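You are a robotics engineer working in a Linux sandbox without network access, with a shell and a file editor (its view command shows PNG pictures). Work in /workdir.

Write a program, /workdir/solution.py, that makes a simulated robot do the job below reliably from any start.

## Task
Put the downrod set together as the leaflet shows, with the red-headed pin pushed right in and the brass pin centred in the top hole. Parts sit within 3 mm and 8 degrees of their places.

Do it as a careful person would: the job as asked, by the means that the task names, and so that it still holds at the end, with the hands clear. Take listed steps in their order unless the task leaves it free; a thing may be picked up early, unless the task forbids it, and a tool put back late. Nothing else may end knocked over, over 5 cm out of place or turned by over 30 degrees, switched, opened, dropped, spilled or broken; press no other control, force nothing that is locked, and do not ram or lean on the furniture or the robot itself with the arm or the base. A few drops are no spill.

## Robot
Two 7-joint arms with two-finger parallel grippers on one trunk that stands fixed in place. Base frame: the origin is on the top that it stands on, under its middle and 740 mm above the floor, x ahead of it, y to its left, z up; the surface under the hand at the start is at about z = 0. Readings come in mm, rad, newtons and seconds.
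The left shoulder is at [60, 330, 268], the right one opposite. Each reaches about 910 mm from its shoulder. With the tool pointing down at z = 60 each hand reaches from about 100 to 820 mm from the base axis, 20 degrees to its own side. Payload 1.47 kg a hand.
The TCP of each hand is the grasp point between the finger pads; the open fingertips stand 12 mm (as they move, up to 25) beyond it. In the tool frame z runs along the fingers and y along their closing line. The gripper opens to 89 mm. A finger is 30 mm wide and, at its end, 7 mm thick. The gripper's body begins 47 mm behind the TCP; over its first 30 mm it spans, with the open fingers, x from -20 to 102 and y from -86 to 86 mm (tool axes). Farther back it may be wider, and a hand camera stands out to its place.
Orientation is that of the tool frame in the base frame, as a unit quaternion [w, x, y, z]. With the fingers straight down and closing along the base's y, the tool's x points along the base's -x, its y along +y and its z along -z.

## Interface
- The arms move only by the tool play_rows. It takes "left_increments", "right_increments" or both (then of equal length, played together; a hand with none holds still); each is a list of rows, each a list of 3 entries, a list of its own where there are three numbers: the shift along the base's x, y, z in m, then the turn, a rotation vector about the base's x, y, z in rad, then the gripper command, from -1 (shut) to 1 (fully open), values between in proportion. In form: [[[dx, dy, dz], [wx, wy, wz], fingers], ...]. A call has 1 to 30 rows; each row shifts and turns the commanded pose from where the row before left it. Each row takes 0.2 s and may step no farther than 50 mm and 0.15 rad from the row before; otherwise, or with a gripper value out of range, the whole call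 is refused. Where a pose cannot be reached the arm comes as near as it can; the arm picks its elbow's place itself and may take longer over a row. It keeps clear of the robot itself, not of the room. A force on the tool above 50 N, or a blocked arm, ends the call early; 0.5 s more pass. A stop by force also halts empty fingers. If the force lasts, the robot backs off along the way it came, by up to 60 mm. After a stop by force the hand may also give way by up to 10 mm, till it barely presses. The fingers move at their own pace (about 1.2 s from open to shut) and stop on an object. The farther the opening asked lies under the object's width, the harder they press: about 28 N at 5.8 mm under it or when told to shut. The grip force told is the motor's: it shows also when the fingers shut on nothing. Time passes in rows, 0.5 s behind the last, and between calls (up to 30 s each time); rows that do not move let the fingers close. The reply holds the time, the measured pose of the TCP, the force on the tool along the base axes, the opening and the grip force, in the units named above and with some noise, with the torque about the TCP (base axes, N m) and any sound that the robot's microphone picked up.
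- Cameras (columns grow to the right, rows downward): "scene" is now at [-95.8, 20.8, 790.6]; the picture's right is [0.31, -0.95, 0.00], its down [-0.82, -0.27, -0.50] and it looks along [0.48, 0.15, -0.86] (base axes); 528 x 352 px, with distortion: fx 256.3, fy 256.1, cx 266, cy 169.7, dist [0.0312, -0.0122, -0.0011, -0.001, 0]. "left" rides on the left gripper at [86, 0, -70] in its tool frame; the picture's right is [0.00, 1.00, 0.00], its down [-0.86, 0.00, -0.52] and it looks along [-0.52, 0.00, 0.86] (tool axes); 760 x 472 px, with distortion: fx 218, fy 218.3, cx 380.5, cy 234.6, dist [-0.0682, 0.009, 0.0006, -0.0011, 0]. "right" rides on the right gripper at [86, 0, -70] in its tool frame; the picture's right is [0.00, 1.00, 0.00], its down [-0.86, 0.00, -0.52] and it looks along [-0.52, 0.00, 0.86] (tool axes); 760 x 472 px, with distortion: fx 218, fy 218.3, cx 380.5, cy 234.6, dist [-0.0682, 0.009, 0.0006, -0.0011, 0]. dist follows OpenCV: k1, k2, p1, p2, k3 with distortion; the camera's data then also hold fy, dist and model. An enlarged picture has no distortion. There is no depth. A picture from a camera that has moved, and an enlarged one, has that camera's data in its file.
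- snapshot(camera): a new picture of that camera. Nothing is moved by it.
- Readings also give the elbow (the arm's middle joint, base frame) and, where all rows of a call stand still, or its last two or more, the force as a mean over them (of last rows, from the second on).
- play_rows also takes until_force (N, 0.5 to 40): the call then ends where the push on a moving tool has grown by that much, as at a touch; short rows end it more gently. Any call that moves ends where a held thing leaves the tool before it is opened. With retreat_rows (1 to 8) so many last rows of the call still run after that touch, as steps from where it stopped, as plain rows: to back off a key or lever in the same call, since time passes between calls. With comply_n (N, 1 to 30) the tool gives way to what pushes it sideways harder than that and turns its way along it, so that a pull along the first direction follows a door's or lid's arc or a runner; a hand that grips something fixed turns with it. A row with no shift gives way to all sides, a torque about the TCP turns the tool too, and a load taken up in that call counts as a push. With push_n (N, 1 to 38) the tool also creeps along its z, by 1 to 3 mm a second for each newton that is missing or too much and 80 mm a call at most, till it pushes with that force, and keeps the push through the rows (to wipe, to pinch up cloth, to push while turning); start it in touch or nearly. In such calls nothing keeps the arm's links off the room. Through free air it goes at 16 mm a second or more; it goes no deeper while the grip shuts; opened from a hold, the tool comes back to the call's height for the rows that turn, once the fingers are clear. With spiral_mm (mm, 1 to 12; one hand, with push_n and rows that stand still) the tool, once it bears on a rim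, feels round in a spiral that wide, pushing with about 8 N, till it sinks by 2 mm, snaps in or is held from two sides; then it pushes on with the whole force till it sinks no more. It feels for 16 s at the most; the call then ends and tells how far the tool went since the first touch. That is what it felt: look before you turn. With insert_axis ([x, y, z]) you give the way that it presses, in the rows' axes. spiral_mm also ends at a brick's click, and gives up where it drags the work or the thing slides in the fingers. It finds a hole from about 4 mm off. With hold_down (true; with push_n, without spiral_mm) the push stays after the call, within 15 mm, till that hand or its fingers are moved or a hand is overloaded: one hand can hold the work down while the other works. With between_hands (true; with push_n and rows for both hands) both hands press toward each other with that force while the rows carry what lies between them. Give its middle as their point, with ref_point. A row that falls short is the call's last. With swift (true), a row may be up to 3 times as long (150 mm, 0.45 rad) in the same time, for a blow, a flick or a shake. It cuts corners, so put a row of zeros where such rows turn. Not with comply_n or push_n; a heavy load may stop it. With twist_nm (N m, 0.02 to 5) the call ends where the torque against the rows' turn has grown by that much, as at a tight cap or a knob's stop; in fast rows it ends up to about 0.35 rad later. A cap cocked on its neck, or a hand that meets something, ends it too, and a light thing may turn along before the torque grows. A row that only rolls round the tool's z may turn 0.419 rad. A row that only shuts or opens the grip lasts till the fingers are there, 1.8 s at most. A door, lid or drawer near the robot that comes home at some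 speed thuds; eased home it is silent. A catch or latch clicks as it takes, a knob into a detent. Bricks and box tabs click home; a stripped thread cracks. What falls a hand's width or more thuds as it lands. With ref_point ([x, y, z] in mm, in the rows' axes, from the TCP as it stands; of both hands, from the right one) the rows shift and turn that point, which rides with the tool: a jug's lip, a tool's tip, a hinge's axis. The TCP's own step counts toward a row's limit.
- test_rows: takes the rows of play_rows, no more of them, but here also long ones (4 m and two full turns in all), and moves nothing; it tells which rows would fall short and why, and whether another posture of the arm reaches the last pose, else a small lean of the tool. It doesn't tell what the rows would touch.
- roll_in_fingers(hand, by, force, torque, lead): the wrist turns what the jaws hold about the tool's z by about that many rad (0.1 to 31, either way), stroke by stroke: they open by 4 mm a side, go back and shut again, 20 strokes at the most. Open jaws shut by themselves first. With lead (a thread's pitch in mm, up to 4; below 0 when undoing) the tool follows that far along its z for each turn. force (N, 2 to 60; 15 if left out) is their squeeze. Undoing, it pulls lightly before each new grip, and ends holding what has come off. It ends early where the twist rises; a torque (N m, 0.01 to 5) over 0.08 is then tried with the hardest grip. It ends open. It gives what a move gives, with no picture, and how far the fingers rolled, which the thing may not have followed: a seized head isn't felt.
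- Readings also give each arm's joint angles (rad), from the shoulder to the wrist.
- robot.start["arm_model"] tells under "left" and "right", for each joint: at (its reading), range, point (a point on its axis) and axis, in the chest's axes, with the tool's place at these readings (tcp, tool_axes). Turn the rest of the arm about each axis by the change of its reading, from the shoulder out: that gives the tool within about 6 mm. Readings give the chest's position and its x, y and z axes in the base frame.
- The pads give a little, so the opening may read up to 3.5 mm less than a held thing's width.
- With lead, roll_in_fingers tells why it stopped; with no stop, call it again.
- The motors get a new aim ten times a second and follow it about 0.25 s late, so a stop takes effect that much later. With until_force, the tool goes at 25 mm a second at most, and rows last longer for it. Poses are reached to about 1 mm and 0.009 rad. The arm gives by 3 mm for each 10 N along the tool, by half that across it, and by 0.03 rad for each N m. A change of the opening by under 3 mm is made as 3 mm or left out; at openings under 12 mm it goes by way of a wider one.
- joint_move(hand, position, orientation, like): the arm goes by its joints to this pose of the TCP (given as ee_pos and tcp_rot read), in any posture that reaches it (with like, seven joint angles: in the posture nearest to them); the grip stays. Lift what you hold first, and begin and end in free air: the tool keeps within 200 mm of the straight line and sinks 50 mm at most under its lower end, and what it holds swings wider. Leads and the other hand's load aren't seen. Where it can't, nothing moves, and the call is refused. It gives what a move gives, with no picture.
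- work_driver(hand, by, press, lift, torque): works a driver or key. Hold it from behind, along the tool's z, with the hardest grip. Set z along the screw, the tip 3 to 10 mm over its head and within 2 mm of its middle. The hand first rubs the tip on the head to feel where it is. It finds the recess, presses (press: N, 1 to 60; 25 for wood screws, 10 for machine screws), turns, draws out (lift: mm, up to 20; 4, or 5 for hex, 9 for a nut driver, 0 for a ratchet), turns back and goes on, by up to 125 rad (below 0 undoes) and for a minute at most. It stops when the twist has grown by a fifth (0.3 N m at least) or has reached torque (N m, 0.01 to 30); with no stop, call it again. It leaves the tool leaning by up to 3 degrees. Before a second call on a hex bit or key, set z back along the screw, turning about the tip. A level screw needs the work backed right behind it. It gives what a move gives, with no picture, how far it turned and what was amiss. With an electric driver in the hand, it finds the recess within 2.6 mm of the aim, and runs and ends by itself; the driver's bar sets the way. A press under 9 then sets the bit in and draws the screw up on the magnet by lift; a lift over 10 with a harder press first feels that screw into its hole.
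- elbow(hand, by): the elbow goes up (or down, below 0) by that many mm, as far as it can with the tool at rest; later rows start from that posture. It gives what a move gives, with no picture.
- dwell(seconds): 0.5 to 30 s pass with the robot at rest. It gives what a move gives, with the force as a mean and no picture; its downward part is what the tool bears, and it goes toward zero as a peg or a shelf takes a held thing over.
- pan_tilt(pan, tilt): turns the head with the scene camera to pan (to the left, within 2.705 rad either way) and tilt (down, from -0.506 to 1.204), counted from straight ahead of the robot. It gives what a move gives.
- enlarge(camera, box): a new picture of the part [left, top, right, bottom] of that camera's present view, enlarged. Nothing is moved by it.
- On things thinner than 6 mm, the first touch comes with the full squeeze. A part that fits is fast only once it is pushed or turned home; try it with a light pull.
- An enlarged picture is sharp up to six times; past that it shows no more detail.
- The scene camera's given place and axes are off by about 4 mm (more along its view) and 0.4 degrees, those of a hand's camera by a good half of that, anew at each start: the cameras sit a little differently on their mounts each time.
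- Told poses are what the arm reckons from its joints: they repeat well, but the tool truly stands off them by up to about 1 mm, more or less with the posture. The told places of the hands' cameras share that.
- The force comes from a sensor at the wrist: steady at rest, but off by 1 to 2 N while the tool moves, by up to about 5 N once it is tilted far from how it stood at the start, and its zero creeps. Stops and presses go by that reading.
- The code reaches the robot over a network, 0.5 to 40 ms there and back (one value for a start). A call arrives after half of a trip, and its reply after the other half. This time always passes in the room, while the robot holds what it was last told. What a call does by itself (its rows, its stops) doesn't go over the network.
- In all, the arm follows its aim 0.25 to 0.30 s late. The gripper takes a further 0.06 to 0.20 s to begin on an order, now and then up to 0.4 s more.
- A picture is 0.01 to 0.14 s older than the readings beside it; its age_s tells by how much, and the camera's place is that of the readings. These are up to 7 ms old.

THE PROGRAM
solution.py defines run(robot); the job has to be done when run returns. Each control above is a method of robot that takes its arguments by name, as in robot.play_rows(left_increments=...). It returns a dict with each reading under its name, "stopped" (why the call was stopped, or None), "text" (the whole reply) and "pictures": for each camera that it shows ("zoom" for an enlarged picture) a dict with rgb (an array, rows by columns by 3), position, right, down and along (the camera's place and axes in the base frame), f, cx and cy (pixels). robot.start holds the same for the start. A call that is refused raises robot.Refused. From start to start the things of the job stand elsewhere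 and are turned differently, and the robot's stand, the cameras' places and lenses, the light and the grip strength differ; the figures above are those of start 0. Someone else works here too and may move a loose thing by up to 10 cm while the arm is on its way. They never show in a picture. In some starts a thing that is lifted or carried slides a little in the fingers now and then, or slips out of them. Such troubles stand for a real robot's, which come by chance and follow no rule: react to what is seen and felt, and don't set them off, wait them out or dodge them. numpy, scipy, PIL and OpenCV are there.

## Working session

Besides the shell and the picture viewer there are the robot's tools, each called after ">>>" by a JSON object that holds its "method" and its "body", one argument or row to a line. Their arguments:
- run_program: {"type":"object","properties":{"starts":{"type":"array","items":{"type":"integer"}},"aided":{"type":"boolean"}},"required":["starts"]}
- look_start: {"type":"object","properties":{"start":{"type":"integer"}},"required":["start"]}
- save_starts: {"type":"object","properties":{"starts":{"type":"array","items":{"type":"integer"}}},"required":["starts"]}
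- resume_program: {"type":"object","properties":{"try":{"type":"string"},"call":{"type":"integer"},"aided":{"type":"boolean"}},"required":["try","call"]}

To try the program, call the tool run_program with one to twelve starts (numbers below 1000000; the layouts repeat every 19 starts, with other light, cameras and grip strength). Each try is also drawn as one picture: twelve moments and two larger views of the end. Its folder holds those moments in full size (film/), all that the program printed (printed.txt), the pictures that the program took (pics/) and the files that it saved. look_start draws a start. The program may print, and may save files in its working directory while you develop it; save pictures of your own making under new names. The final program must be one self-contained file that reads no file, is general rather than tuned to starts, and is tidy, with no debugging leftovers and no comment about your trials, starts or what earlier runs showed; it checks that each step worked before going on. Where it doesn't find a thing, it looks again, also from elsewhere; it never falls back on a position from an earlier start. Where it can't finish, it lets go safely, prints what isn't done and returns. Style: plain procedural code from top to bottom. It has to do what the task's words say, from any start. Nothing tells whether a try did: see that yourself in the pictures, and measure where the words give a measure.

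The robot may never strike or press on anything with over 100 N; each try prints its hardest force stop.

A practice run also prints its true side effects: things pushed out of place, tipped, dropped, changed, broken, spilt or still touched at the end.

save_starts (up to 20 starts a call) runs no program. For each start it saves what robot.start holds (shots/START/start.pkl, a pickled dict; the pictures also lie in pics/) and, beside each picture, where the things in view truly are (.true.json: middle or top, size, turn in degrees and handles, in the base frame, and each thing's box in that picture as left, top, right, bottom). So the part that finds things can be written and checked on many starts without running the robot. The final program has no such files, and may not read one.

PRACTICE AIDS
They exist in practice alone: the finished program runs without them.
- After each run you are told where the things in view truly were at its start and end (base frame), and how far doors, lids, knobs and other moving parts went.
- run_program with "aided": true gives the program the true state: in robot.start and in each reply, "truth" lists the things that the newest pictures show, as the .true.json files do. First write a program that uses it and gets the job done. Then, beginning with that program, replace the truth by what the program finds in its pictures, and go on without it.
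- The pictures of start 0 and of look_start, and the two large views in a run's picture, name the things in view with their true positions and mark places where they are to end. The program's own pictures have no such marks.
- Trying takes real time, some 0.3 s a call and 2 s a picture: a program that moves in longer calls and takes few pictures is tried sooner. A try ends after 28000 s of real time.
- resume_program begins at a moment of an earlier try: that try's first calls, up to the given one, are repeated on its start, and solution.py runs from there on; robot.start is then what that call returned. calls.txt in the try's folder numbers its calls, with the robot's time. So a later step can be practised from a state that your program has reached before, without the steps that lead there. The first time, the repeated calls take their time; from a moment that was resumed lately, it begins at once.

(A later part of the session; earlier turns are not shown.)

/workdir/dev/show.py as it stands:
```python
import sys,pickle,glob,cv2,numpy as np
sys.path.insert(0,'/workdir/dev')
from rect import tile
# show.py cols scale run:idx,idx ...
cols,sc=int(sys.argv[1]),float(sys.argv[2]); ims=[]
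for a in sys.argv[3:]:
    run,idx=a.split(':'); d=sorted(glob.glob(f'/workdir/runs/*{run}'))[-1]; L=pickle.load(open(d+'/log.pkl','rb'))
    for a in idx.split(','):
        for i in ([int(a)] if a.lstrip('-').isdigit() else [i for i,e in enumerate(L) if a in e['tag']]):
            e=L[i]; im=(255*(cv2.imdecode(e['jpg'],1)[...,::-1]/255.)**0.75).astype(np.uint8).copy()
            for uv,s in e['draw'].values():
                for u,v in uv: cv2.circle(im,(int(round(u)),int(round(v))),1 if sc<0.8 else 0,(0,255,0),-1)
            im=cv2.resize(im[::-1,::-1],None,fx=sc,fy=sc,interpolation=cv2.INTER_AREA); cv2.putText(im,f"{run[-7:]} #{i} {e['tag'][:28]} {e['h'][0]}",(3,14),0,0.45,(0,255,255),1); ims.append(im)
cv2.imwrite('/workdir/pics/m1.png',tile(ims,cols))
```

```bash
cd /workdir && sed -n '/== STEP coupling/,/== STEP rod/p' runs/021_start2/log.txt | cut -c1-170 | sed -n '5,48p'; sed -n '/== STEP brass/,$p' runs/021_start2/log.txt | cut -c1-190 | head -12
```

```text
  35.0   scan # 1 {'cover': [419.0, 197.0], 'cup': [358.0, -29.0], 'ring': [359.0, 362.0], 'ball': [246.0, 332.0], 'brass': [265.0, 257.0], 'red': [323.0, 178.0], 'rod': 
  40.8 l approach<pick 16 [180.1 100.7 191.1] yaw -75 lean 0 F [0.1, -0.4, 0.0] w 50.4 q [ 0.6 -0.8  0.5  2.8  0.4  1.2 -0.5]  
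  41.8   elbow [ 0.9 -0.7  0.2  2.8  0.1  1.1 -0.3] [-0.1  -0.1   0.37]
  41.8   scan # 2 {'red': [321.0, 175.0], 'coupling': [120.0, 82.0]} (array([292.58,  73.71]), 0)
  41.8   fit coupling measure<pick # [3] 0.55 at [118.92  83.54  -2.9 ] d [-1.15  1.1  -2.9 ] rot [0. 0. 0.] yaw 0.0
  41.8   fit coupling measure<pick # [3] 0.66 at [118.86  83.59  -3.05] d [-0.06  0.05 -0.15] rot [ 0.    0.   -0.43] yaw 83.6
  45.6 l approach<pick 9 [119.3  83.1  88.6] yaw -75 lean 0 F [0.4, 0.0, 0.3] w 50.4 q [ 1.  -0.6  0.4  3.   0.3  0.7 -0.2]  
  46.4   fit coupling measure<pick # [4] 0.72 at [118.58  83.66  -3.18] d [-0.28  0.08 -0.14] rot [0. 0. 0.] yaw 83.6
  46.4   fit coupling measure<pick # [4] 0.74 at [118.58  83.67  -3.19] d [ 0.    0.01 -0.  ] rot [ 0.    0.   -0.01] yaw 173.6
  46.4   take coupling {'cost': 0.0, 'room': 30.0, 'direct': 1.0}
  48.0 l move<take 1 [119.3  83.1  88.6] yaw -75 lean 0 F [0.3, 0.0, 0.2] w 50.4 q [ 1.  -0.6  0.4  3.   0.3  0.7 -0.2]  
  51.1 l feel<take 11 [118.2  83.7  37.5] yaw -75 lean 0 F [0.6, -0.3, 0.0] w 50.4 q [ 1.  -0.3  0.4  3.   0.3  0.4 -0.2]  
  53.0 l grip<take 2 [118.2  83.7  37.5] yaw -75 lean 0 F [0.5, -0.3, 0.3] w 31.7 q [ 1.  -0.3  0.4  3.   0.3  0.4 -0.2]  
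  54.6 l move<back_off 3 [118.4  83.1  83. ] yaw -75 lean 0 F [0.3, -0.3, -2.3] w 31.7 q [ 1.  -0.5  0.4  3.   0.3  0.7 -0.2]  
  54.6   fit coupling put_down<set_coupling # [5] 0.70 at [117.45  83.13  42.31] d [-0.92  0.77 -0.15] rot [ 0.01 -0.26  0.  ] yaw 173.6
  58.2 l put_down<set_coupling 11 [ 190.9 -109.7   96.1] yaw -69 lean 0 F [0.2, 0.1, -2.5] w 31.7 q [ 0.8  0.2  0.4  2.3 -0.1  0.7  0.2]  
  59.0   scan # 6 {} (array([292.58,  73.71]), 0)
  59.0   fit coupling put_down<set_coupling # [7] 0.72 at [ 189.92 -110.09   55.77] d [-0.03 -0.01  0.07] rot [ 0.06  0.1  -0.  ] yaw -180.0
  60.6 l move<put_down 1 [ 190.7 -109.8   91. ] yaw -69 lean 0 F [0.3, -0.3, -2.2] w 31.7 q [ 0.8  0.2  0.4  2.3 -0.1  0.7  0.2]  
  63.7 l feel<put_down 11 [ 191.8 -109.8   41.8] yaw -69 lean 0 F [0.7, -0.3, -1.9] w 31.7 q [ 0.9  0.3  0.4  2.3 -0.2  0.6  0.2]  
  65.5 l grip<let_go 2 [ 191.  -110.7   41.6] yaw -69 lean 0 F [0.2, -0.3, 0.1] w 41.2 q [ 0.9  0.3  0.4  2.3 -0.2  0.6  0.2]  
  67.2 l move<back_off 4 [ 191.5 -110.5  101. ] yaw -69 lean 0 F [0.1, 0.2, 0.2] w 41.2 q [ 0.8  0.2  0.5  2.3 -0.1  0.7  0.2]  
  76.1 l park<calibrate 35 [371.8 548.  339.6] yaw 150 lean 0 F [0.4, -0.2, 0.0] w 20.3 q [-0.2 -0.4 -0.3  2.1 -0.1  1.4  2.1]  
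  86.3 r calibrate<calibrate 44 [ 190.9 -109.3  260.2] yaw 145 lean 0 F [0.1, 0.2, 0.0] w 20.0 q [ 1.1 -0.8 -0.   2.6 -0.   1.3 -1.5]  
  89.3 r calibrate<calibrate 10 [ 190.6 -109.3   80.8] yaw 145 lean 0 F [0.0, 0.1, 0.0] w 20.0 q [ 1.1 -0.5 -0.1  3.  -0.   0.7 -1.5]  
  93.4 r calibrate<calibrate 16 [ 190.5 -109.5  150.5] yaw 59 lean 0 F [0.1, 0.3, -0.3] w 20.0 q [ 0.8 -0.7  0.3  2.9  0.2  1.  -0.2]  
  97.6 r calibrate<calibrate 16 [ 190.5 -109.4   80. ] yaw -27 lean 0 F [0.3, 0.0, 0.1] w 20.0 q [ 0.5 -0.6  0.6  3.   0.5  0.7  1.1]  
  98.5   elbow [ 0.7 -0.5  0.5  3.   0.4  0.7  1.2] [0.05 0.11 0.2 ]
 101.5 r calibrate<calibrate 10 [ 190.2 -109.1  260.6] yaw -27 lean 0 F [-0.1, 0.2, -0.3] w 20.0 q [ 0.6 -0.8  0.3  2.6  0.2  1.4  1.2]  
 101.5 !! SETBACK the coupling was not where it was expected
 101.5 == STEP coupling
 104.7 r search<step 8 [ 190.3 -109.2  260.5] yaw -0 lean 0 F [0.0, 0.1, 0.0] w 20.0 q [ 0.7 -0.8  0.2  2.6  0.2  1.4  0.9]  
 104.7   attitude coupling find_fallen<scan # [13] 0.68 mid [ 224.   -183.85   14.96] axis [0.01 0.02 1.  ]
 104.7   attitude coupling find_fallen<scan # [13] 0.51 mid [341.67 -49.05  25.53] axis [-0.03 -0.4  -0.92]
 104.7   scan # 13 {'coupling': [224.0, -184.0]} (array([292.58,  73.71]), 0)
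 111.1 r approach<pick 11 [ 179.4 -144.1  188.2] yaw 45 lean 11 F [0.1, -0.1, -0.1] w 50.8 q [ 0.9 -0.7  0.   2.7  0.1  1.3  0.1]  
 111.1   attitude coupling find_fallen<scan # [14] 0.71 mid [ 224.88 -186.21   16.66] axis [0.01 0.01 1.  ]
 111.1   attitude coupling find_fallen<scan # [14] 0.70 mid [ 273.63 -522.03    6.44] axis [ 0.   -0.48  0.88]
 111.1   attitude coupling find_fallen<scan # [14] 0.46 mid [  71.3  -276.79   23.27] axis [-0.42 -0.01 -0.91]
 111.1   scan # 14 {'coupling': [225.0, -186.0]} (array([292.58,  73.71]), 0)
 111.1   attitude coupling measure<pick # [15] 0.58 mid [ 224.97 -185.86   17.49] axis [0.   0.01 1.  ]
 111.1   fit coupling measure<pick # [15] 0.58 at [ 224.97 -185.8    -0.48] d [0.06 0.21 0.03] rot [0. 0. 0.] yaw 0.3
 111.1   fit coupling measure<pick # [15] 0.66 at [ 224.96 -185.84   -0.51] d [-0.01 -0.04 -0.03] rot [0.  0.  0.2] yaw 94.5
 117.0 r approach<pick 4 [ 222.4 -188.1   90.6] yaw 45 lean 11 F [-0.1, 0.2, -0.2] w 50.8 q [ 0.8 -0.5 -0.1  2.9 -0.1  0.9 -0. ]  
 476.0 == STEP brass
 485.6 l park<approach 36 [370.9 547.4 339.5] yaw 150 lean 0 F [0.3, -0.2, -0.1] w 19.6 q [-0.  -0.4 -0.5  2.1 -0.2  1.4  2.2]  
 486.8   elbow [-0.4 -0.3 -0.1  2.1 -0.   1.4  2. ] [-0.16 -0.09 -0.65]
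 496.5 r approach<pick 41 [221.  206.7 170. ] yaw -14 lean 0 F [-0.3, 0.0, 0.0] w 17.6 q [ 0.8  0.4  0.6  1.8 -0.3  1.1  1.7]  
 497.6   elbow [ 1.1  0.4  0.2  1.8 -0.1  1.   1.6] [ 0.06  0.11 -1.1 ]
 497.6   scan # 81 {'brass': [263.0, 257.0]} (array([290.68,  75.57]), 0)
 497.6   fit brass measure<pick # [82] 0.75 at [281.92 254.02  -3.11] d [ 6.11 -1.42  1.53] rot [-2.18 -5.87  0.  ] yaw 167.0
 497.6 !! SETBACK no hand can reach the brass pin
 497.6 == STEP brass
 497.6 !! SETBACK no hand can reach the brass pin
 497.6 == STEP brass
 497.6 !! SETBACK no hand can reach the brass pin
```

```bash
cd /workdir && sed -n '/== STEP rod/,/== STEP cover/p' runs/021_start4/log.txt | cut -c1-165 | grep -v "pin_offset<" | sed -n '10,150p'
```

```text
 148.2   fit rod measure<pick # [20] 0.79 at [320.02 405.16  -0.1 ] d [-0.33 -0.14  0.11] rot [0. 0. 0.] yaw 119.7
 148.2   fit rod measure<pick # [20] 0.79 at [320.02 405.16  -0.1 ] d [ 0. -0.  0.] rot [ 0.    0.   -0.02] yaw 119.7
 148.2   take rod {'cost': 0.0, 'room': 30.0, 'direct': 1.0}
 149.7 l move<take 1 [320.2 405.1 199.1] yaw -30 lean 0 F [-0.5, -0.7, 0.7] w 40.3 q [-0.2 -0.7 -0.1  2.7 -0.   1.1 -0.8]  
 153.3 l feel<take 13 [319.9 405.6 137.1] yaw -30 lean 0 F [-0.2, -0.3, 0.6] w 40.0 q [-0.2 -0.6 -0.1  2.8 -0.1  0.9 -0.8]  
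 155.2 l grip<take 2 [319.9 405.6 137.2] yaw -30 lean 0 F [0.2, 0.1, 1.3] w 20.7 q [-0.2 -0.6 -0.1  2.8 -0.1  0.9 -0.8]  
 156.8 l move<back_off 3 [319.7 405.3 182.1] yaw -30 lean 0 F [-0.5, -0.2, 0.9] w 0.0 q [-0.2 -0.7 -0.1  2.8 -0.1  1.1 -0.8] stopped in row 5 (left hand): the held t
 156.8 !! SETBACK the rod slipped out of the fingers
 156.8 == STEP rod
 160.2 l search<pick 9 [320.  405.  259.9] yaw -0 lean 0 F [-0.5, 0.2, 0.6] w 32.9 q [-0.3 -0.7  0.   2.6  0.   1.3 -0.3]  
 160.2   scan # 21 {'cover': [314.0, 221.0], 'ring': [138.0, 196.0], 'rod': [318.0, 405.0]} (array([238.86,  30.4 ]), -1)
 162.6 l approach<pick 3 [334. 347. 300.] yaw 15 lean 0 F [-0.3, 0.0, 0.9] w 40.0 q [-0.3 -0.7  0.2  2.4  0.1  1.4  0.1]  
 162.6   attitude rod find_fallen<scan # [22] 0.55 mid [119.71 323.57  25.45] axis [ 0.05  0.98 -0.2 ]
 162.6   scan # 22 {'cover': [315.0, 221.0], 'ball': [352.0, 22.0], 'brass': [304.0, -9.0], 'red': [245.0, -65.0], 'rod': [320.0, 406.0]} (array([239.19,  29.12]), -
 162.6   fit rod measure<pick # [23] 0.68 at [320.33 405.3   -0.14] d [ 0.58 -0.65 -0.14] rot [0. 0. 0.] yaw 0.0
 162.6   fit rod measure<pick # [23] 0.72 at [320.34 405.29  -0.14] d [ 0.   -0.01 -0.01] rot [ 0.  0. -1.] yaw 117.0
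 167.8 l approach<pick 11 [320.8 405.3 200.1] yaw -33 lean 0 F [-0.1, 0.1, 1.0] w 40.0 q [-0.2 -0.7 -0.1  2.7 -0.1  1.1 -0.8]  
 167.8   fit rod measure<pick # [24] 0.79 at [320.06 405.01  -0.03] d [-0.28 -0.28  0.11] rot [0. 0. 0.] yaw 117.0
 167.8   fit rod measure<pick # [24] 0.79 at [320.06 405.01  -0.02] d [ 0. -0.  0.] rot [0.   0.   0.01] yaw 117.0
 167.8   take rod {'cost': 0.0, 'room': 30.0, 'direct': 1.0}
 169.3 l move<take 1 [319.8 405.4 200. ] yaw -33 lean 0 F [0.0, 0.1, 0.9] w 40.0 q [-0.2 -0.7 -0.1  2.7 -0.1  1.1 -0.8]  
 172.8 l feel<take 13 [320.2 405.2 137.2] yaw -33 lean 0 F [-0.4, 0.1, 0.9] w 40.0 q [-0.2 -0.6 -0.1  2.8 -0.1  0.9 -0.8]  
 174.8 l grip<take 2 [320.2 405.2 137.3] yaw -33 lean 0 F [-0.3, 0.0, 0.9] w 20.7 q [-0.2 -0.6 -0.1  2.8 -0.1  0.9 -0.8]  
 176.4 l move<back_off 3 [320.  405.3 182.4] yaw -33 lean 0 F [-0.6, 0.2, 0.0] w 20.7 q [-0.2 -0.7 -0.1  2.8 -0.1  1.1 -0.8]  
 180.4 l fit_rod<step 15 [218.3 140.7 187.6] yaw 31 lean 0 F [-0.6, 0.1, -0.3] w 20.7 q [ 0.  -1.   0.7  2.8  0.6  1.3  0.8]  
 181.7   elbow [ 0.6 -0.8  0.2  2.8  0.2  1.1  1.2] [0.02 0.1  0.09]
 181.7   fit rod measure_load<fit_rod # [25] 0.74 at [218.2  141.    49.33] d [ 0.02 -0.34  0.66] rot [0.16 0.37 0.27] yaw -179.6
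 181.7   fit coupling refit_coupling<fit_rod # [26] 0.67 at [218.66 140.88  -0.03] d [-0.03  0.34 -0.01] rot [ 0.   0.  -0.1] yaw 0.6
 181.7   fit rod measure_load<fit_rod # [26] 0.80 at [218.01 140.73  48.45] d [-0.28  0.08  0.9 ] rot [-0.01 -0.28  0.21] yaw -179.8
 183.2 l move<lower 1 [219.  141.3 179.8] yaw 31 lean 0 F [-0.2, -0.2, -0.3] w 20.7 q [ 0.6 -0.8  0.3  2.8  0.2  1.1  1.2]  
 186.0 l feel<lower 9 [218.9 141.  167.5] yaw 31 lean 0 F [-0.4, -0.3, -0.3] w 20.7 q [ 0.6 -0.8  0.3  2.8  0.2  1.1  1.2]  
 187.9 l feel<lower 5 [219.2 141.4 144.8] yaw 31 lean 1 F [-0.1, -0.2, 0.2] w 20.7 q [ 0.6 -0.8  0.3  2.9  0.2  1.   1.2]  
 189.7 l grip<let_go 2 [219.2 141.4 144.8] yaw 31 lean 1 F [0.0, 0.0, 1.3] w 41.1 q [ 0.6 -0.8  0.3  2.9  0.2  1.   1.2]  
 191.5 l move<back_off 4 [218.8 140.9 200.5] yaw 31 lean 0 F [-0.4, -0.1, 1.0] w 41.1 q [ 0.6 -0.8  0.2  2.8  0.2  1.2  1.2]  
 194.5 l measure_set<check_rod 9 [218.7 141.1 197.9] yaw 1 lean 0 F [-0.5, 0.2, 0.7] w 50.0 q [ 0.7 -0.8  0.1  2.8  0.1  1.2  0.8]  
 194.5   fit rod refit_rod<measure_set # [27] 0.77 at [218.28 140.67   4.75] d [-0.38 -0.21 -0.25] rot [ 0.04  0.28 -1.72] yaw -1.1
 194.5   fit coupling refit_coupling<check_rod # [28] 0.72 at [218.99 140.95  -0.09] d [ 0.02  0.4  -0.06] rot [ 0.    0.   -0.05] yaw 0.6
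 194.5 == STEP red
 198.5 l approach<pick 10 [222.4  -2.4 170.8] yaw -5 lean 0 F [-0.3, -0.2, 0.9] w 18.1 q [ 0.8 -0.3  0.3  2.5  0.1  0.9  0.9]  
 198.5   scan # 29 {'cup': [288.0, -121.0], 'ring': [140.0, 195.0], 'brass': [306.0, -12.0], 'red': [247.0, -64.0]} (array([241.16,  24.91]), 0)
 198.5   fit red measure<pick # [30] 0.59 at [222.18 -60.65   1.46] d [ 0.31 -1.04 -0.21] rot [-1.06  0.34 -0.  ] yaw -9.2
 201.6 l approach<pick 4 [218.8 -59.8  70.4] yaw -8 lean 0 F [-0.7, 0.4, 0.7] w 18.1 q [ 0.8  0.1  0.4  2.4 -0.1  0.6  1.1]  
 202.5   fit red measure<pick # [30, 31] 0.55 at [222.22 -60.53   1.85] d [-0.38  0.13  0.06] rot [ 0.07  0.   -0.  ] yaw -9.2
 202.5   take red {'cost': 37.3, 'room': 13.1, 'direct': 0.0}
 203.9 l move<take 1 [218.8 -60.6  71.5] yaw -8 lean 0 F [-0.4, -0.2, 0.7] w 18.1 q [ 0.8  0.1  0.4  2.4 -0.1  0.6  1.1]  
 206.9 l feel<take 10 [218.7 -60.5  26.4] yaw -8 lean 0 F [-0.8, -0.1, 0.8] w 18.1 q [ 0.8  0.3  0.4  2.4 -0.2  0.5  1.2]  
 208.9 l grip<take 2 [218.7 -60.5  26.3] yaw -8 lean 0 F [-0.8, 0.0, 0.8] w 5.9 q [ 0.8  0.3  0.4  2.4 -0.2  0.5  1.2]  
 210.4 l move<back_off 3 [219.  -60.8  71.3] yaw -8 lean 0 F [-0.7, -0.2, 0.7] w 5.9 q [ 0.8  0.1  0.4  2.4 -0.1  0.6  1.1]  
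 210.4   fit red put_down<fetch # [32] 0.66 at [221.99 -61.47  46.57] d [-0.32  0.52 -0.02] rot [ 0.   -0.21 -0.24] yaw -9.3
 216.8 l put_down<fetch 28 [ 168.7 -100.2   89.4] yaw -180 lean 0 F [-0.9, -0.2, 1.1] w 0.0 q [ 0.6  0.2  0.7  2.3 -0.2  0.7 -1.7] stopped in row 27 (left hand): the
 216.8 !! SETBACK the red-headed pin slipped out of the fingers
 216.8 == STEP red
 225.0 l search<pick 29 [ 141.  -100.6  259.4] yaw -0 lean 0 F [-0.7, 0.0, 0.5] w 18.1 q [ 0.6 -0.2  0.8  2.1  0.1  1.2  1.3]  
 225.9   scan # 33 {'ring': [141.0, 195.0], 'brass': [306.0, -13.0], 'red': [101.0, -119.0]} (array([240.94,  24.5 ]), 0)
 233.3 l approach<pick 26 [110.7 -52.8 170.9] yaw -162 lean 0 F [-0.2, -0.1, 0.6] w 24.8 q [ 0.9 -0.2  0.5  2.4  0.1  0.9 -1.5]  
 234.1   scan # 34 {'ring': [140.0, 193.0], 'red': [101.0, -118.0]} (array([240.94,  24.5 ]), 0)
 234.1   fit red measure<pick # [35] 0.51 at [  77.39 -125.37    1.04] d [ 0.78 -1.21  0.12] rot [-1.45  0.46  0.  ] yaw 13.5
 236.9 l approach<pick 4 [ 130.2 -111.5   70.5] yaw -165 lean 0 F [-0.3, 0.1, 0.7] w 24.8 q [ 0.9  0.2  0.5  2.3 -0.1  0.6 -1.4]  
 237.8   fit red measure<pick # [35, 36] 0.51 at [  76.85 -125.85    3.03] d [-2.05 -0.33 -0.44] rot [-0.97 -0.29 -0.  ] yaw 13.6
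 237.8   take red {'cost': 0.0, 'room': 30.0, 'direct': 1.0}
 239.3 l move<take 1 [ 129.  -111.6   72.9] yaw -164 lean 0 F [-0.5, -0.2, 0.6] w 24.8 q [ 0.9  0.2  0.5  2.3 -0.1  0.6 -1.3]  
 242.0 l feel<take 9 [ 129.1 -111.1   27.9] yaw -164 lean 0 F [-0.5, -0.1, 0.5] w 24.8 q [ 1.   0.3  0.4  2.3 -0.3  0.5 -1.3]  
 244.0 l grip<take 2 [ 129.1 -111.1   27.9] yaw -164 lean 0 F [-0.5, -0.2, 0.5] w 12.9 q [ 1.   0.3  0.4  2.3 -0.3  0.5 -1.3]  
 245.6 l move<back_off 3 [ 128.4 -110.9   73.2] yaw -164 lean 0 F [-0.2, -0.4, 0.5] w 12.9 q [ 0.9  0.2  0.5  2.3 -0.2  0.7 -1.3]  
 250.0 l fit_pin<step 17 [311.4 131.2  36.1] yaw -177 lean 35 F [-0.7, -0.2, 0.7] w 12.9 q [ 0.6  0.3  0.2  2.3 -0.4  1.1 -2. ]  
 250.0   fit coupling refit_coupling<refit_hole # [37] 0.75 at [219.   141.14   0.2 ] d [0.01 0.19 0.29] rot [0.   0.   0.03] yaw 0.6
 250.0   fit red measure_load<fit_pin # [37] 0.65 at [255.34 141.78  20.74] d [-0.88  0.68  0.14] rot [-0.   -0.52  0.71] yaw 89.7
 251.6 l move<fit_pin 2 [298.9 131.1  37.4] yaw -177 lean 35 F [-0.7, -0.3, 0.8] w 12.9 q [ 0.6  0.3  0.2  2.3 -0.4  1.1 -1.9]  
 251.6   fit coupling refit_coupling<refit_hole # [38] 0.72 at [219.15 141.34   0.24] d [0.14 0.2  0.04] rot [0.   0.   0.04] yaw 0.7
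 251.6   fit red measure_load<fit_pin # [38] 0.67 at [243.82 142.    20.65] d [-0.93 -0.03  1.27] rot [-0.    0.29 -0.01] yaw 91.0
 253.0 l move<fit_pin 1 [293.4 131.   38.2] yaw -177 lean 35 F [-0.7, -0.2, 0.7] w 12.9 q [ 0.6  0.3  0.3  2.3 -0.4  1.1 -1.9]  
 254.6     step [0. 0. 0.] at [293.5 131.   38.3] F [-0.75 -0.24  0.71]
 256.1     step [-1.6  -0.02  0.  ] at [291.6 130.9  38.1] F [-0.69 -0.43  0.57]
 257.7     step [-1.6  -0.02  0.  ] at [290.5 130.8  38. ] F [-0.65 -0.44  0.44]
 259.3     step [-1.6  -0.08 -0.08] at [288.5 130.8  38.1] F [-0.5  -0.37  0.47]
 259.3   fit coupling refit_coupling<refit_hole # [39] 0.72 at [219.08 141.23   0.12] d [-0.07 -0.11 -0.13] rot [ 0.    0.   -0.09] yaw 0.6
 261.0     step [-1.6  -0.02  0.  ] at [287.2 130.8  37.9] F [-0.5  -0.33  0.63]
 262.6     step [-1.6  -0.02  0.  ] at [285.2 130.7  37.7] F [-0.63 -0.33  0.58]
 264.1     step [-1.6  -0.02  0.  ] at [284.2 130.7  37.9] F [-0.7  -0.42  0.62]
 264.1   fit coupling refit_coupling<refit_hole # [40] 0.71 at [219.   141.18   0.21] d [-0.08 -0.05  0.09] rot [0.   0.   0.01] yaw 0.6
 265.9     step [-1.6  -0.02  0.  ] at [282.4 131.   37.6] F [-0.57 -0.53  0.77]
 267.4     step [-1.6  -0.02  0.  ] at [281.2 130.9  37.8] F [-0.53 -0.55  0.65]
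 269.0     step [-1.6  -0.11 -0.02] at [279.4 130.9  37.5] F [-0.74 -0.6   0.54]
 269.0   fit coupling refit_coupling<refit_hole # [41] 0.70 at [218.94 141.39   0.09] d [-0.06  0.22 -0.12] rot [0.   0.   0.02] yaw 0.6
 270.8     step [-1.6  -0.12 -0.05] at [277.1 130.1  37.3] F [-0.14  0.51  1.  ]
 272.3     step [-1.6   0.21  0.  ] at [276.2 130.3  37.5] F [-0.38 -0.05  1.04]
 273.9     step [-1.6  -0.02  0.  ] at [274.1 130.2  37.5] F [-0.66 -0.39  1.13]
 273.9   fit coupling refit_coupling<refit_hole # [42] 0.69 at [219.06 140.74  -0.01] d [ 0.12 -0.65 -0.1 ] rot [ 0.    0.   -0.31] yaw 0.3
 275.6     step [-1.6  -0.02  0.  ] at [272.6 130.2  37.5] F [-0.49 -0.51  1.08]
 277.2     step [-1.6  -0.02  0.  ] at [271.4 130.2  37.5] F [-0.44 -0.66  1.13]
 278.7     step [-1.6  -0.14  0.  ] at [269.1 130.3  37.7] F [-0.41 -0.38  1.25]
 278.7   fit coupling refit_coupling<refit_hole # [43] 0.68 at [218.94 140.75   0.01] d [-0.13  0.    0.02] rot [ 0.    0.   -0.02] yaw 0.3
 280.5     step [-1.6  -0.02  0.  ] at [268.1 130.2  37.7] F [-0.22 -0.34  1.36]
 282.0     step [-1.6  -0.02  0.  ] at [265.9 130.4  37.6] F [-0.42 -0.44  0.95]
 283.6     step [-1.6  -0.02  0.  ] at [264.9 130.4  37.5] F [-0.29 -0.36  0.93]
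 283.6   fit coupling refit_coupling<refit_hole # [44] 0.66 at [218.8  140.9    0.05] d [-0.13  0.16  0.04] rot [ 0.    0.   -0.01] yaw 0.3
 285.3     step [-1.6  -0.02  0.  ] at [262.7 130.3  37.5] F [-0.18 -0.51  0.82]
 286.9     step [-1.6  -0.02  0.  ] at [261.6 130.3  37.5] F [-0.22 -0.48  0.76]
 288.4     step [-1.6  -0.02  0.  ] at [259.5 130.3  37.6] F [-0.58 -0.74  0.72]
 288.4   fit coupling refit_coupling<refit_hole # [45] 0.68 at [219.   140.78   0.03] d [ 0.19 -0.12 -0.03] rot [ 0.    0.   -0.05] yaw 0.2
 290.2     step [-1.6  -0.17  0.  ] at [258.6 130.2  37.8] F [-0.39 -0.54  0.81]
 291.7     step [-1.6  -0.11  0.  ] at [256.4 130.3  37.6] F [-0.33 -0.64  0.88]
 293.3     step [-1.6  -0.14  0.  ] at [255.1 130.5  37.7] F [-0.42 -0.6   0.79]
 293.3   fit coupling refit_coupling<refit_hole # [46] 0.65 at [218.85 140.73   0.06] d [-0.14 -0.05  0.04] rot [0.   0.   0.02] yaw 0.2
 295.1     step [-1.49 -0.12  0.  ] at [253.7 130.3  37.6] F [ 0.93 -0.72  0.92]
 296.6     step [ 0.   -0.15  0.  ] at [253.7 130.3  37.6] F [ 0.91 -0.85  1.03]
 298.2     step [ 0.   -0.19  0.  ] at [253.6 130.3  37.6] F [ 0.78 -0.82  1.02]
 298.2   fit coupling refit_coupling<refit_hole # [47] 0.64 at [217.82 140.72   0.05] d [-1.04 -0.01 -0.02] rot [ 0.    0.   -0.06] yaw 0.2
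 299.9     step [ 0.   -0.18  0.  ] at [253.4 129.5  37.8] F [-0.45  0.84  1.41]
 301.5     step [-0.85  0.31  0.03] at [252.6 129.3  37.8] F [ 0.58 -0.33  1.  ]
 303.1     step [-0.07 -0.    0.  ] at [252.6 129.4  37.7] F [ 0.88 -1.    1.04]
 303.1   fit coupling refit_coupling<refit_hole # [48] 0.66 at [216.93 140.08   0.07] d [-0.88 -0.64  0.02] rot [0.  0.  0.5] yaw 0.7
 305.0 l grip<let_go 2 [252.6 129.4  37.7] yaw -177 lean 35 F [-0.5, -0.6, 0.9] w 22.9 q [ 0.7  0.2  0.3  2.4 -0.3  1.1 -1.9]  
 306.4 l move<back_off 2 [275.3 129.9  38. ] yaw -177 lean 35 F [-0.9, -0.2, 0.6] w 22.9 q [ 0.6  0.2  0.3  2.4 -0.3  1.1 -1.9]  
 311.6 l measure_set<pin_offset 21 [217.  140.2 198.1] yaw -91 lean 0 F [-0.6, -0.4, 0.4] w 49.6 q [ 0.5 -0.9  0.4  2.8  0.3  1.2 -1. ]  
 312.6   elbow [ 0.6 -0.8  0.3  2.8  0.2  1.2 -0.9] [ 0.05  0.08 -0.23]
 312.6   fit rod refit_rod<measure_set # [49] 0.82 at [216.5  139.72   5.11] d [-0.44 -0.37  0.11] rot [ 0.17 -0.02 -0.  ] yaw -1.1
 312.6   fit coupling refit_coupling<pin_offset # [50] 0.79 at [216.67 139.34   0.09] d [0.23 0.05 0.02] rot [0.   0.   0.06] yaw 0.7
 312.6 == STEP cover
```

```bash
cd /workdir && grep -h "attitude" runs/021_start4/log.txt | cut -c1-120; python3 dev/show.py 2 0.75 021_start2:13,14,82 021_start4:22
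```

```text
 162.6   attitude rod find_fallen<scan # [22] 0.55 mid [119.71 323.57  25.45] axis [ 0.05  0.98 -0.2 ]
 332.9   attitude cover find_fallen<scan # [54] 0.67 mid [326.91 225.58  23.12] axis [ 0.01 -0.    1.  ]
 338.6   attitude cover find_fallen<scan # [55] 0.73 mid [326.74 225.62  23.89] axis [0.01 0.   1.  ]
 338.6   attitude cover measure<pick # [56] 0.59 mid [327.79 225.83  26.68] axis [0.01 0.   1.  ]
 344.7   attitude cover measure<pick # [56, 57] 0.64 mid [326.41 225.22  22.53] axis [ 0.01 -0.    1.  ]
```

View /workdir/pics/m1.png

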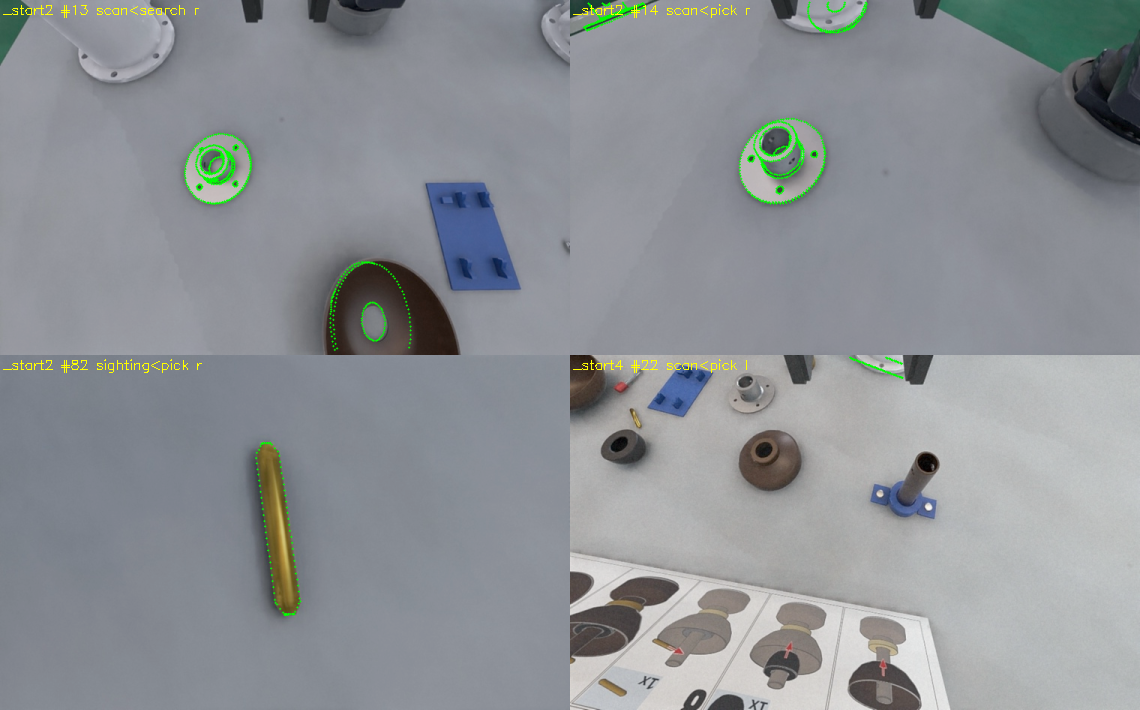

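```bash
cd /workdir && ls && wc -l src/*.py && cat src/a_head.py src/b_parts.py
```

```text
__pycache__
dev
pics
runs
shots
solution.py
src
src_v1
start0
   93 src/a_head.py
  132 src/b_parts.py
  361 src/c_vision.py
  399 src/d_robot.py
  398 src/e_handling.py
  402 src/f_steps.py
 1785 total
"""Puts the downrod set together: coupling, rod, red-headed pin, cover, ring, cup, ball, brass pin.

Lengths are in mm and angles in rad. A pose is a pair (origin, axes) in the base frame. Every part
is a solid of revolution about its z; it is measured by fitting its outline to a hand's picture.
"""
import itertools

import cv2
import numpy as np
from scipy.optimize import least_squares
from scipy.spatial.transform import Rotation

UP = np.array([0.0, 0.0, 1.0])
LEVEL = np.eye(3)


class Setback(Exception):
    """A step did not work out; the text says what was seen or felt."""


# ---------------------------------------------------------------- geometry

def turn(vector):
    return Rotation.from_rotvec(vector).as_matrix()


def turn_between(old, new):
    return Rotation.from_matrix(new @ old.T).as_rotvec()


def unit(v):
    return v / np.maximum(np.linalg.norm(v, axis=-1, keepdims=True), 1e-9)


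def wrap(angle):
    return (angle + np.pi) % (2 * np.pi) - np.pi


def heading(angle):
    return np.stack([np.cos(angle), np.sin(angle), 0.0 * angle], -1)


def bearing(v):
    return np.arctan2(v[1], v[0])


def flat(point):
    return np.array([point[0], point[1], 0.0])


def apart(a, b):
    return np.hypot(a[0] - b[0], a[1] - b[1])


def align(old, new):
    """The smallest turn that takes one direction to the other."""
    axis = np.cross(old, new)
    return turn(unit(axis) * np.arctan2(np.linalg.norm(axis), old @ new))


def axes_along(direction):
    """Axes with z along the direction and y level."""
    z = unit(direction)
    y = unit(np.cross(UP, z))
    return np.column_stack([np.cross(y, z), y, z])


def compose(outer, inner):
    return outer[0] + outer[1] @ inner[0], outer[1] @ inner[1]


def relative(frame, pose):
    return frame[1].T @ (pose[0] - frame[0]), frame[1].T @ pose[1]


def shifted(pose, by):
    return pose[0] + by, pose[1]


def unlike(a, b):
    """How far two poses are from each other, a turn counting as it moves a point 60 mm out."""
    return np.linalg.norm(a[0] - b[0]) + 60 * np.linalg.norm(turn_between(a[1], b[1]))


def circle(radius, z, count):
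    return radius * heading(np.arange(count) * 2 * np.pi / count) + z * UP


def block(*spans, gap):
    """A grid of points that fills the box with these (low, high) spans."""
    lines = [np.linspace(a, b, int(np.ceil(abs(b - a) / gap)) + 1) for a, b in spans]
    return np.stack(np.meshgrid(*lines, indexing="ij"), -1).reshape(-1, len(spans))


# ---------------------------------------------------------------- the things of the job

def solid(profile, holes=()):
    """A solid of revolution from its (radius, z) profile; holes are the rims of its drillings.

    field tells the distance from it on a 0.2 mm grid of its section; skin is points all over it."""
    profile = np.array(profile, float)
    radius, height = profile.max(0)
    section = np.zeros((int(height * 5) + 300, int(radius * 5) + 150), np.uint8)
    cv2.fillPoly(section, [np.round((profile * 5 + [0, 150]) * 16).astype(np.int32)], 1, shift=4)
    outside, inside = [cv2.distanceTransform(image, cv2.DIST_L2, 5) for image in (1 - section, section)]
    rims = np.vstack([np.linspace(a, b, int(np.linalg.norm(b - a) / 12) + 1, endpoint=False)
                      for a, b in zip(profile, np.roll(profile, -1, 0))])
    return dict(profile=profile, radius=radius, height=height, holes=list(holes), field=(outside - inside) / 5,
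                skin=np.vstack([circle(r, z, 8 + 4 * int(r / 12)) for r, z in rims]))


def gap_to(shape, points):
    """How far points in the solid's own frame are from it, true up to 30 mm; below 0 inside it."""
    rows, columns = shape["field"].shape
    r = np.minimum(np.round(np.hypot(points[..., 0], points[..., 1]) * 5).astype(int), columns - 1)
    return shape["field"][np.clip(np.round(points[..., 2] * 5 + 150).astype(int), 0, rows - 1), r]


def skin_of(name, pose):
    return pose[0] + SHAPES[name]["skin"] @ pose[1].T


def middle_of(name, pose):
    return pose[0] + pose[1][:, 2] * SHAPES[name]["height"] / 2


def upright(pose):
    return pose[1][2, 2] > 0.98


def reversed_pose(name, pose):
    """The pose of the part in the same place with its ends swapped."""
    return pose[0] + SHAPES[name]["height"] * pose[1][:, 2], pose[1] @ turn([np.pi, 0, 0])


def cross_hole(wall, z, radius):
    y, dz, _ = circle(radius, 0, 20).T
    return [np.column_stack([side * np.sqrt(wall ** 2 - y ** 2), y, z + dz]) for side in (1, -1)]


SOCKET_FLOOR, SOCKET_RADIUS, SOCKET_HOLE, SOCKET_TOP = 5.0, 16.0, 22.0, 36.0
ROD_RADIUS, ROD_HOLE, ROD_LENGTH = 10.5, 128.0, 145.0
RED_SHAFT = 36.0

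SHAPES = dict(
    coupling=solid([(10.8, 0), (36, 0), (36, 4.5), (18, 4.5), (16, 6.5), (16, 36), (11.8, 36), (10.8, 34.2)],
                   cross_hole(SOCKET_RADIUS, SOCKET_HOLE, 3.25)
                   + [circle(2.7, 4.5, 14) + 27 * heading(np.radians(a)) for a in (45, 135, 225, 315)]),
    rod=solid([(8.6, 0), (9.7, 0), (10.5, 0.8), (10.5, 144.2), (9.7, 145), (8.6, 145)],
              cross_hole(ROD_RADIUS, 17, 3.2) + cross_hole(ROD_RADIUS, ROD_HOLE, 3.2)),
    red=solid([(0, 0), (1.2, 0), (3, 2.8), (3, 36), (6.5, 36), (6.5, 49), (5.7, 50), (0, 50)]),
    cover=solid([(38, 0), (40, 0), (40, 22), (37, 26), (28, 32), (16.7, 35), (16.7, 45.2), (15.9, 46),
                 (10.9, 46), (10.9, 32), (38, 22)]),
    ring=solid([(11.9, 0), (23.4, 0), (24, 0.6), (24, 10.4), (23.4, 11), (11.9, 11), (10.95, 9.9), (10.95, 1)]),
    cup=solid([(11.2, 0), (22, 0), (28, 4), (32, 8), (40, 18), (46.4, 29), (49.3, 39), (50, 46), (48.4, 46),
               (47.5, 39), (44.5, 29), (38.5, 18.5), (31, 9), (27, 5), (22, 2.5), (11.2, 1.6)]),
    ball=solid([(12, 0), (15.5, 0), (19, 5), (21.2, 11), (22.5, 17), (23, 23), (23, 29), (22, 30), (12, 30),
                (11, 29), (11, 1)]),
    brass=solid([(0, 0), (1.2, 0), (3, 2.8), (3, 39.2), (1.2, 42), (0, 42)]),
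)
PINS = ("red", "brass")
TITLES = dict(coupling="coupling", rod="rod", red="red-headed pin", cover="cover", ring="trim ring",
              cup="ceiling cup", ball="hanger ball", brass="brass pin")

# How high each part's lower face lies on the finished set.
SEATS = dict(cover=6.0, ring=52.4, cup=63.4, ball=66.0)

# For a standing part: its width between the pads and the height of the fingertips on it.
GRIPS = dict(coupling=(32, 16), rod=(21, 112), cover=(33.3, 36), ring=(48, 1.5), cup=(5.5, 36), ball=(45.6, 18))
CUP_WALL = 46.5

# For a part that has fallen over: its width where it is widest, and how far along its z that is.
WAISTS = dict(coupling=(72, 2.5), rod=(21, 110), cover=(80, 11), ring=(48, 5.5), ball=(45.6, 24))

# The pin rest, a plate with four posts: x, y, half length, half width and height of each.
REST_BLOCKS = [(0, 0, 44.5, 31, 3.5), (-27.5, 21.5, 7.5, 2, 17), (-27.5, -3.5, 7.5, 2, 17),
               (28.5, 15.5, 7.5, 2, 17), (28.5, -15.5, 7.5, 2, 17)]


def wire_frame(blocks):
    """A thing known by the edges of its upright blocks, all but the first standing on the first."""
    lines, floor = [], blocks[0][4]
    for x, y, length, width, height in blocks:
        corners = [np.array([x + i * length, y + j * width, floor]) for i, j in ((1, 1), (1, -1), (-1, -1), (-1, 1))]
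        lines += zip(corners, np.roll(corners, 1, 0))
        lines += [(corner, flat(corner) + height * UP) for corner in corners if height > floor]
    points = [np.linspace(a, b, int(np.linalg.norm(b - a) / 2) + 2)[1:-1] for a, b in lines]
    tangents = [np.tile(unit(b - a), (len(line), 1)) for (a, b), line in zip(lines, points)]
    return dict(wires=(np.vstack(points), np.vstack(tangents)))


SHAPES["rest"] = wire_frame(REST_BLOCKS)

# What tells a standing part from above: level circles (radius, z) that are rims, and those of its colour.
SIGNS = dict(
    coupling=dict(rims=[(36, 4), (16, 36), (11, 36)], colour="pale", faces=[(22, 4), (32, 4)]),
    rod=dict(rims=[(10.5, 145)], colour="dark", faces=[(7, 50), (7, 80), (7, 110), (7, 140)]),
    cover=dict(rims=[(40, 2), (40, 22), (16.7, 46), (11, 46)], colour="dark", faces=[(24, 33), (34, 24)]),
    ring=dict(rims=[(24, 11), (11, 11)], colour="gold", faces=[(17.5, 11)]),
    cup=dict(rims=[(50, 46), (11.2, 1)], colour="dark", faces=[(44, 46), (30, 30)]),
    ball=dict(rims=[(23, 30), (11, 30)], colour="dark", faces=[(17, 30)]),
)

USUAL_SCORE = dict(coupling=0.58, rod=0.75, red=0.58, cover=0.7, ring=0.8, cup=0.76, ball=0.82, brass=0.74)

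# The leaflet is a sloping board; this is how dark its print is, coarsely.
LEAFLET_WIDTH, LEAFLET_FACE, LEAFLET_DEPTH, LEAFLET_SLOPE = 420.0, 300.0, 193.0, np.radians(62)
LEAFLET_PRINT = (
    ".+++++++++.+++..............",
    ".....++....++....+..+++...+.",
    "....+++....+....++..+#+..++.",
    "........#....+.....+....#+..",
    "..+#....#....#.....#...+##..",
    ".+##++..#....#....###...#+..",
    ".+++++..#....#+...###..+##+.",
    "........++..++++..+++.+####.",
    "++..##+..+##+.+++..+..+++++.",
    "...+.....+++..+..+###+......",
    ".+###..+##..+##+.#####+####.",
    "..##+.+###+.####.+###+#####+",
    "..+#...+##...##+.+###++####.",
    "..##+..###..+##+.####+.+##..",
    "..+++..+++..+++++.+++....+++",
)
```

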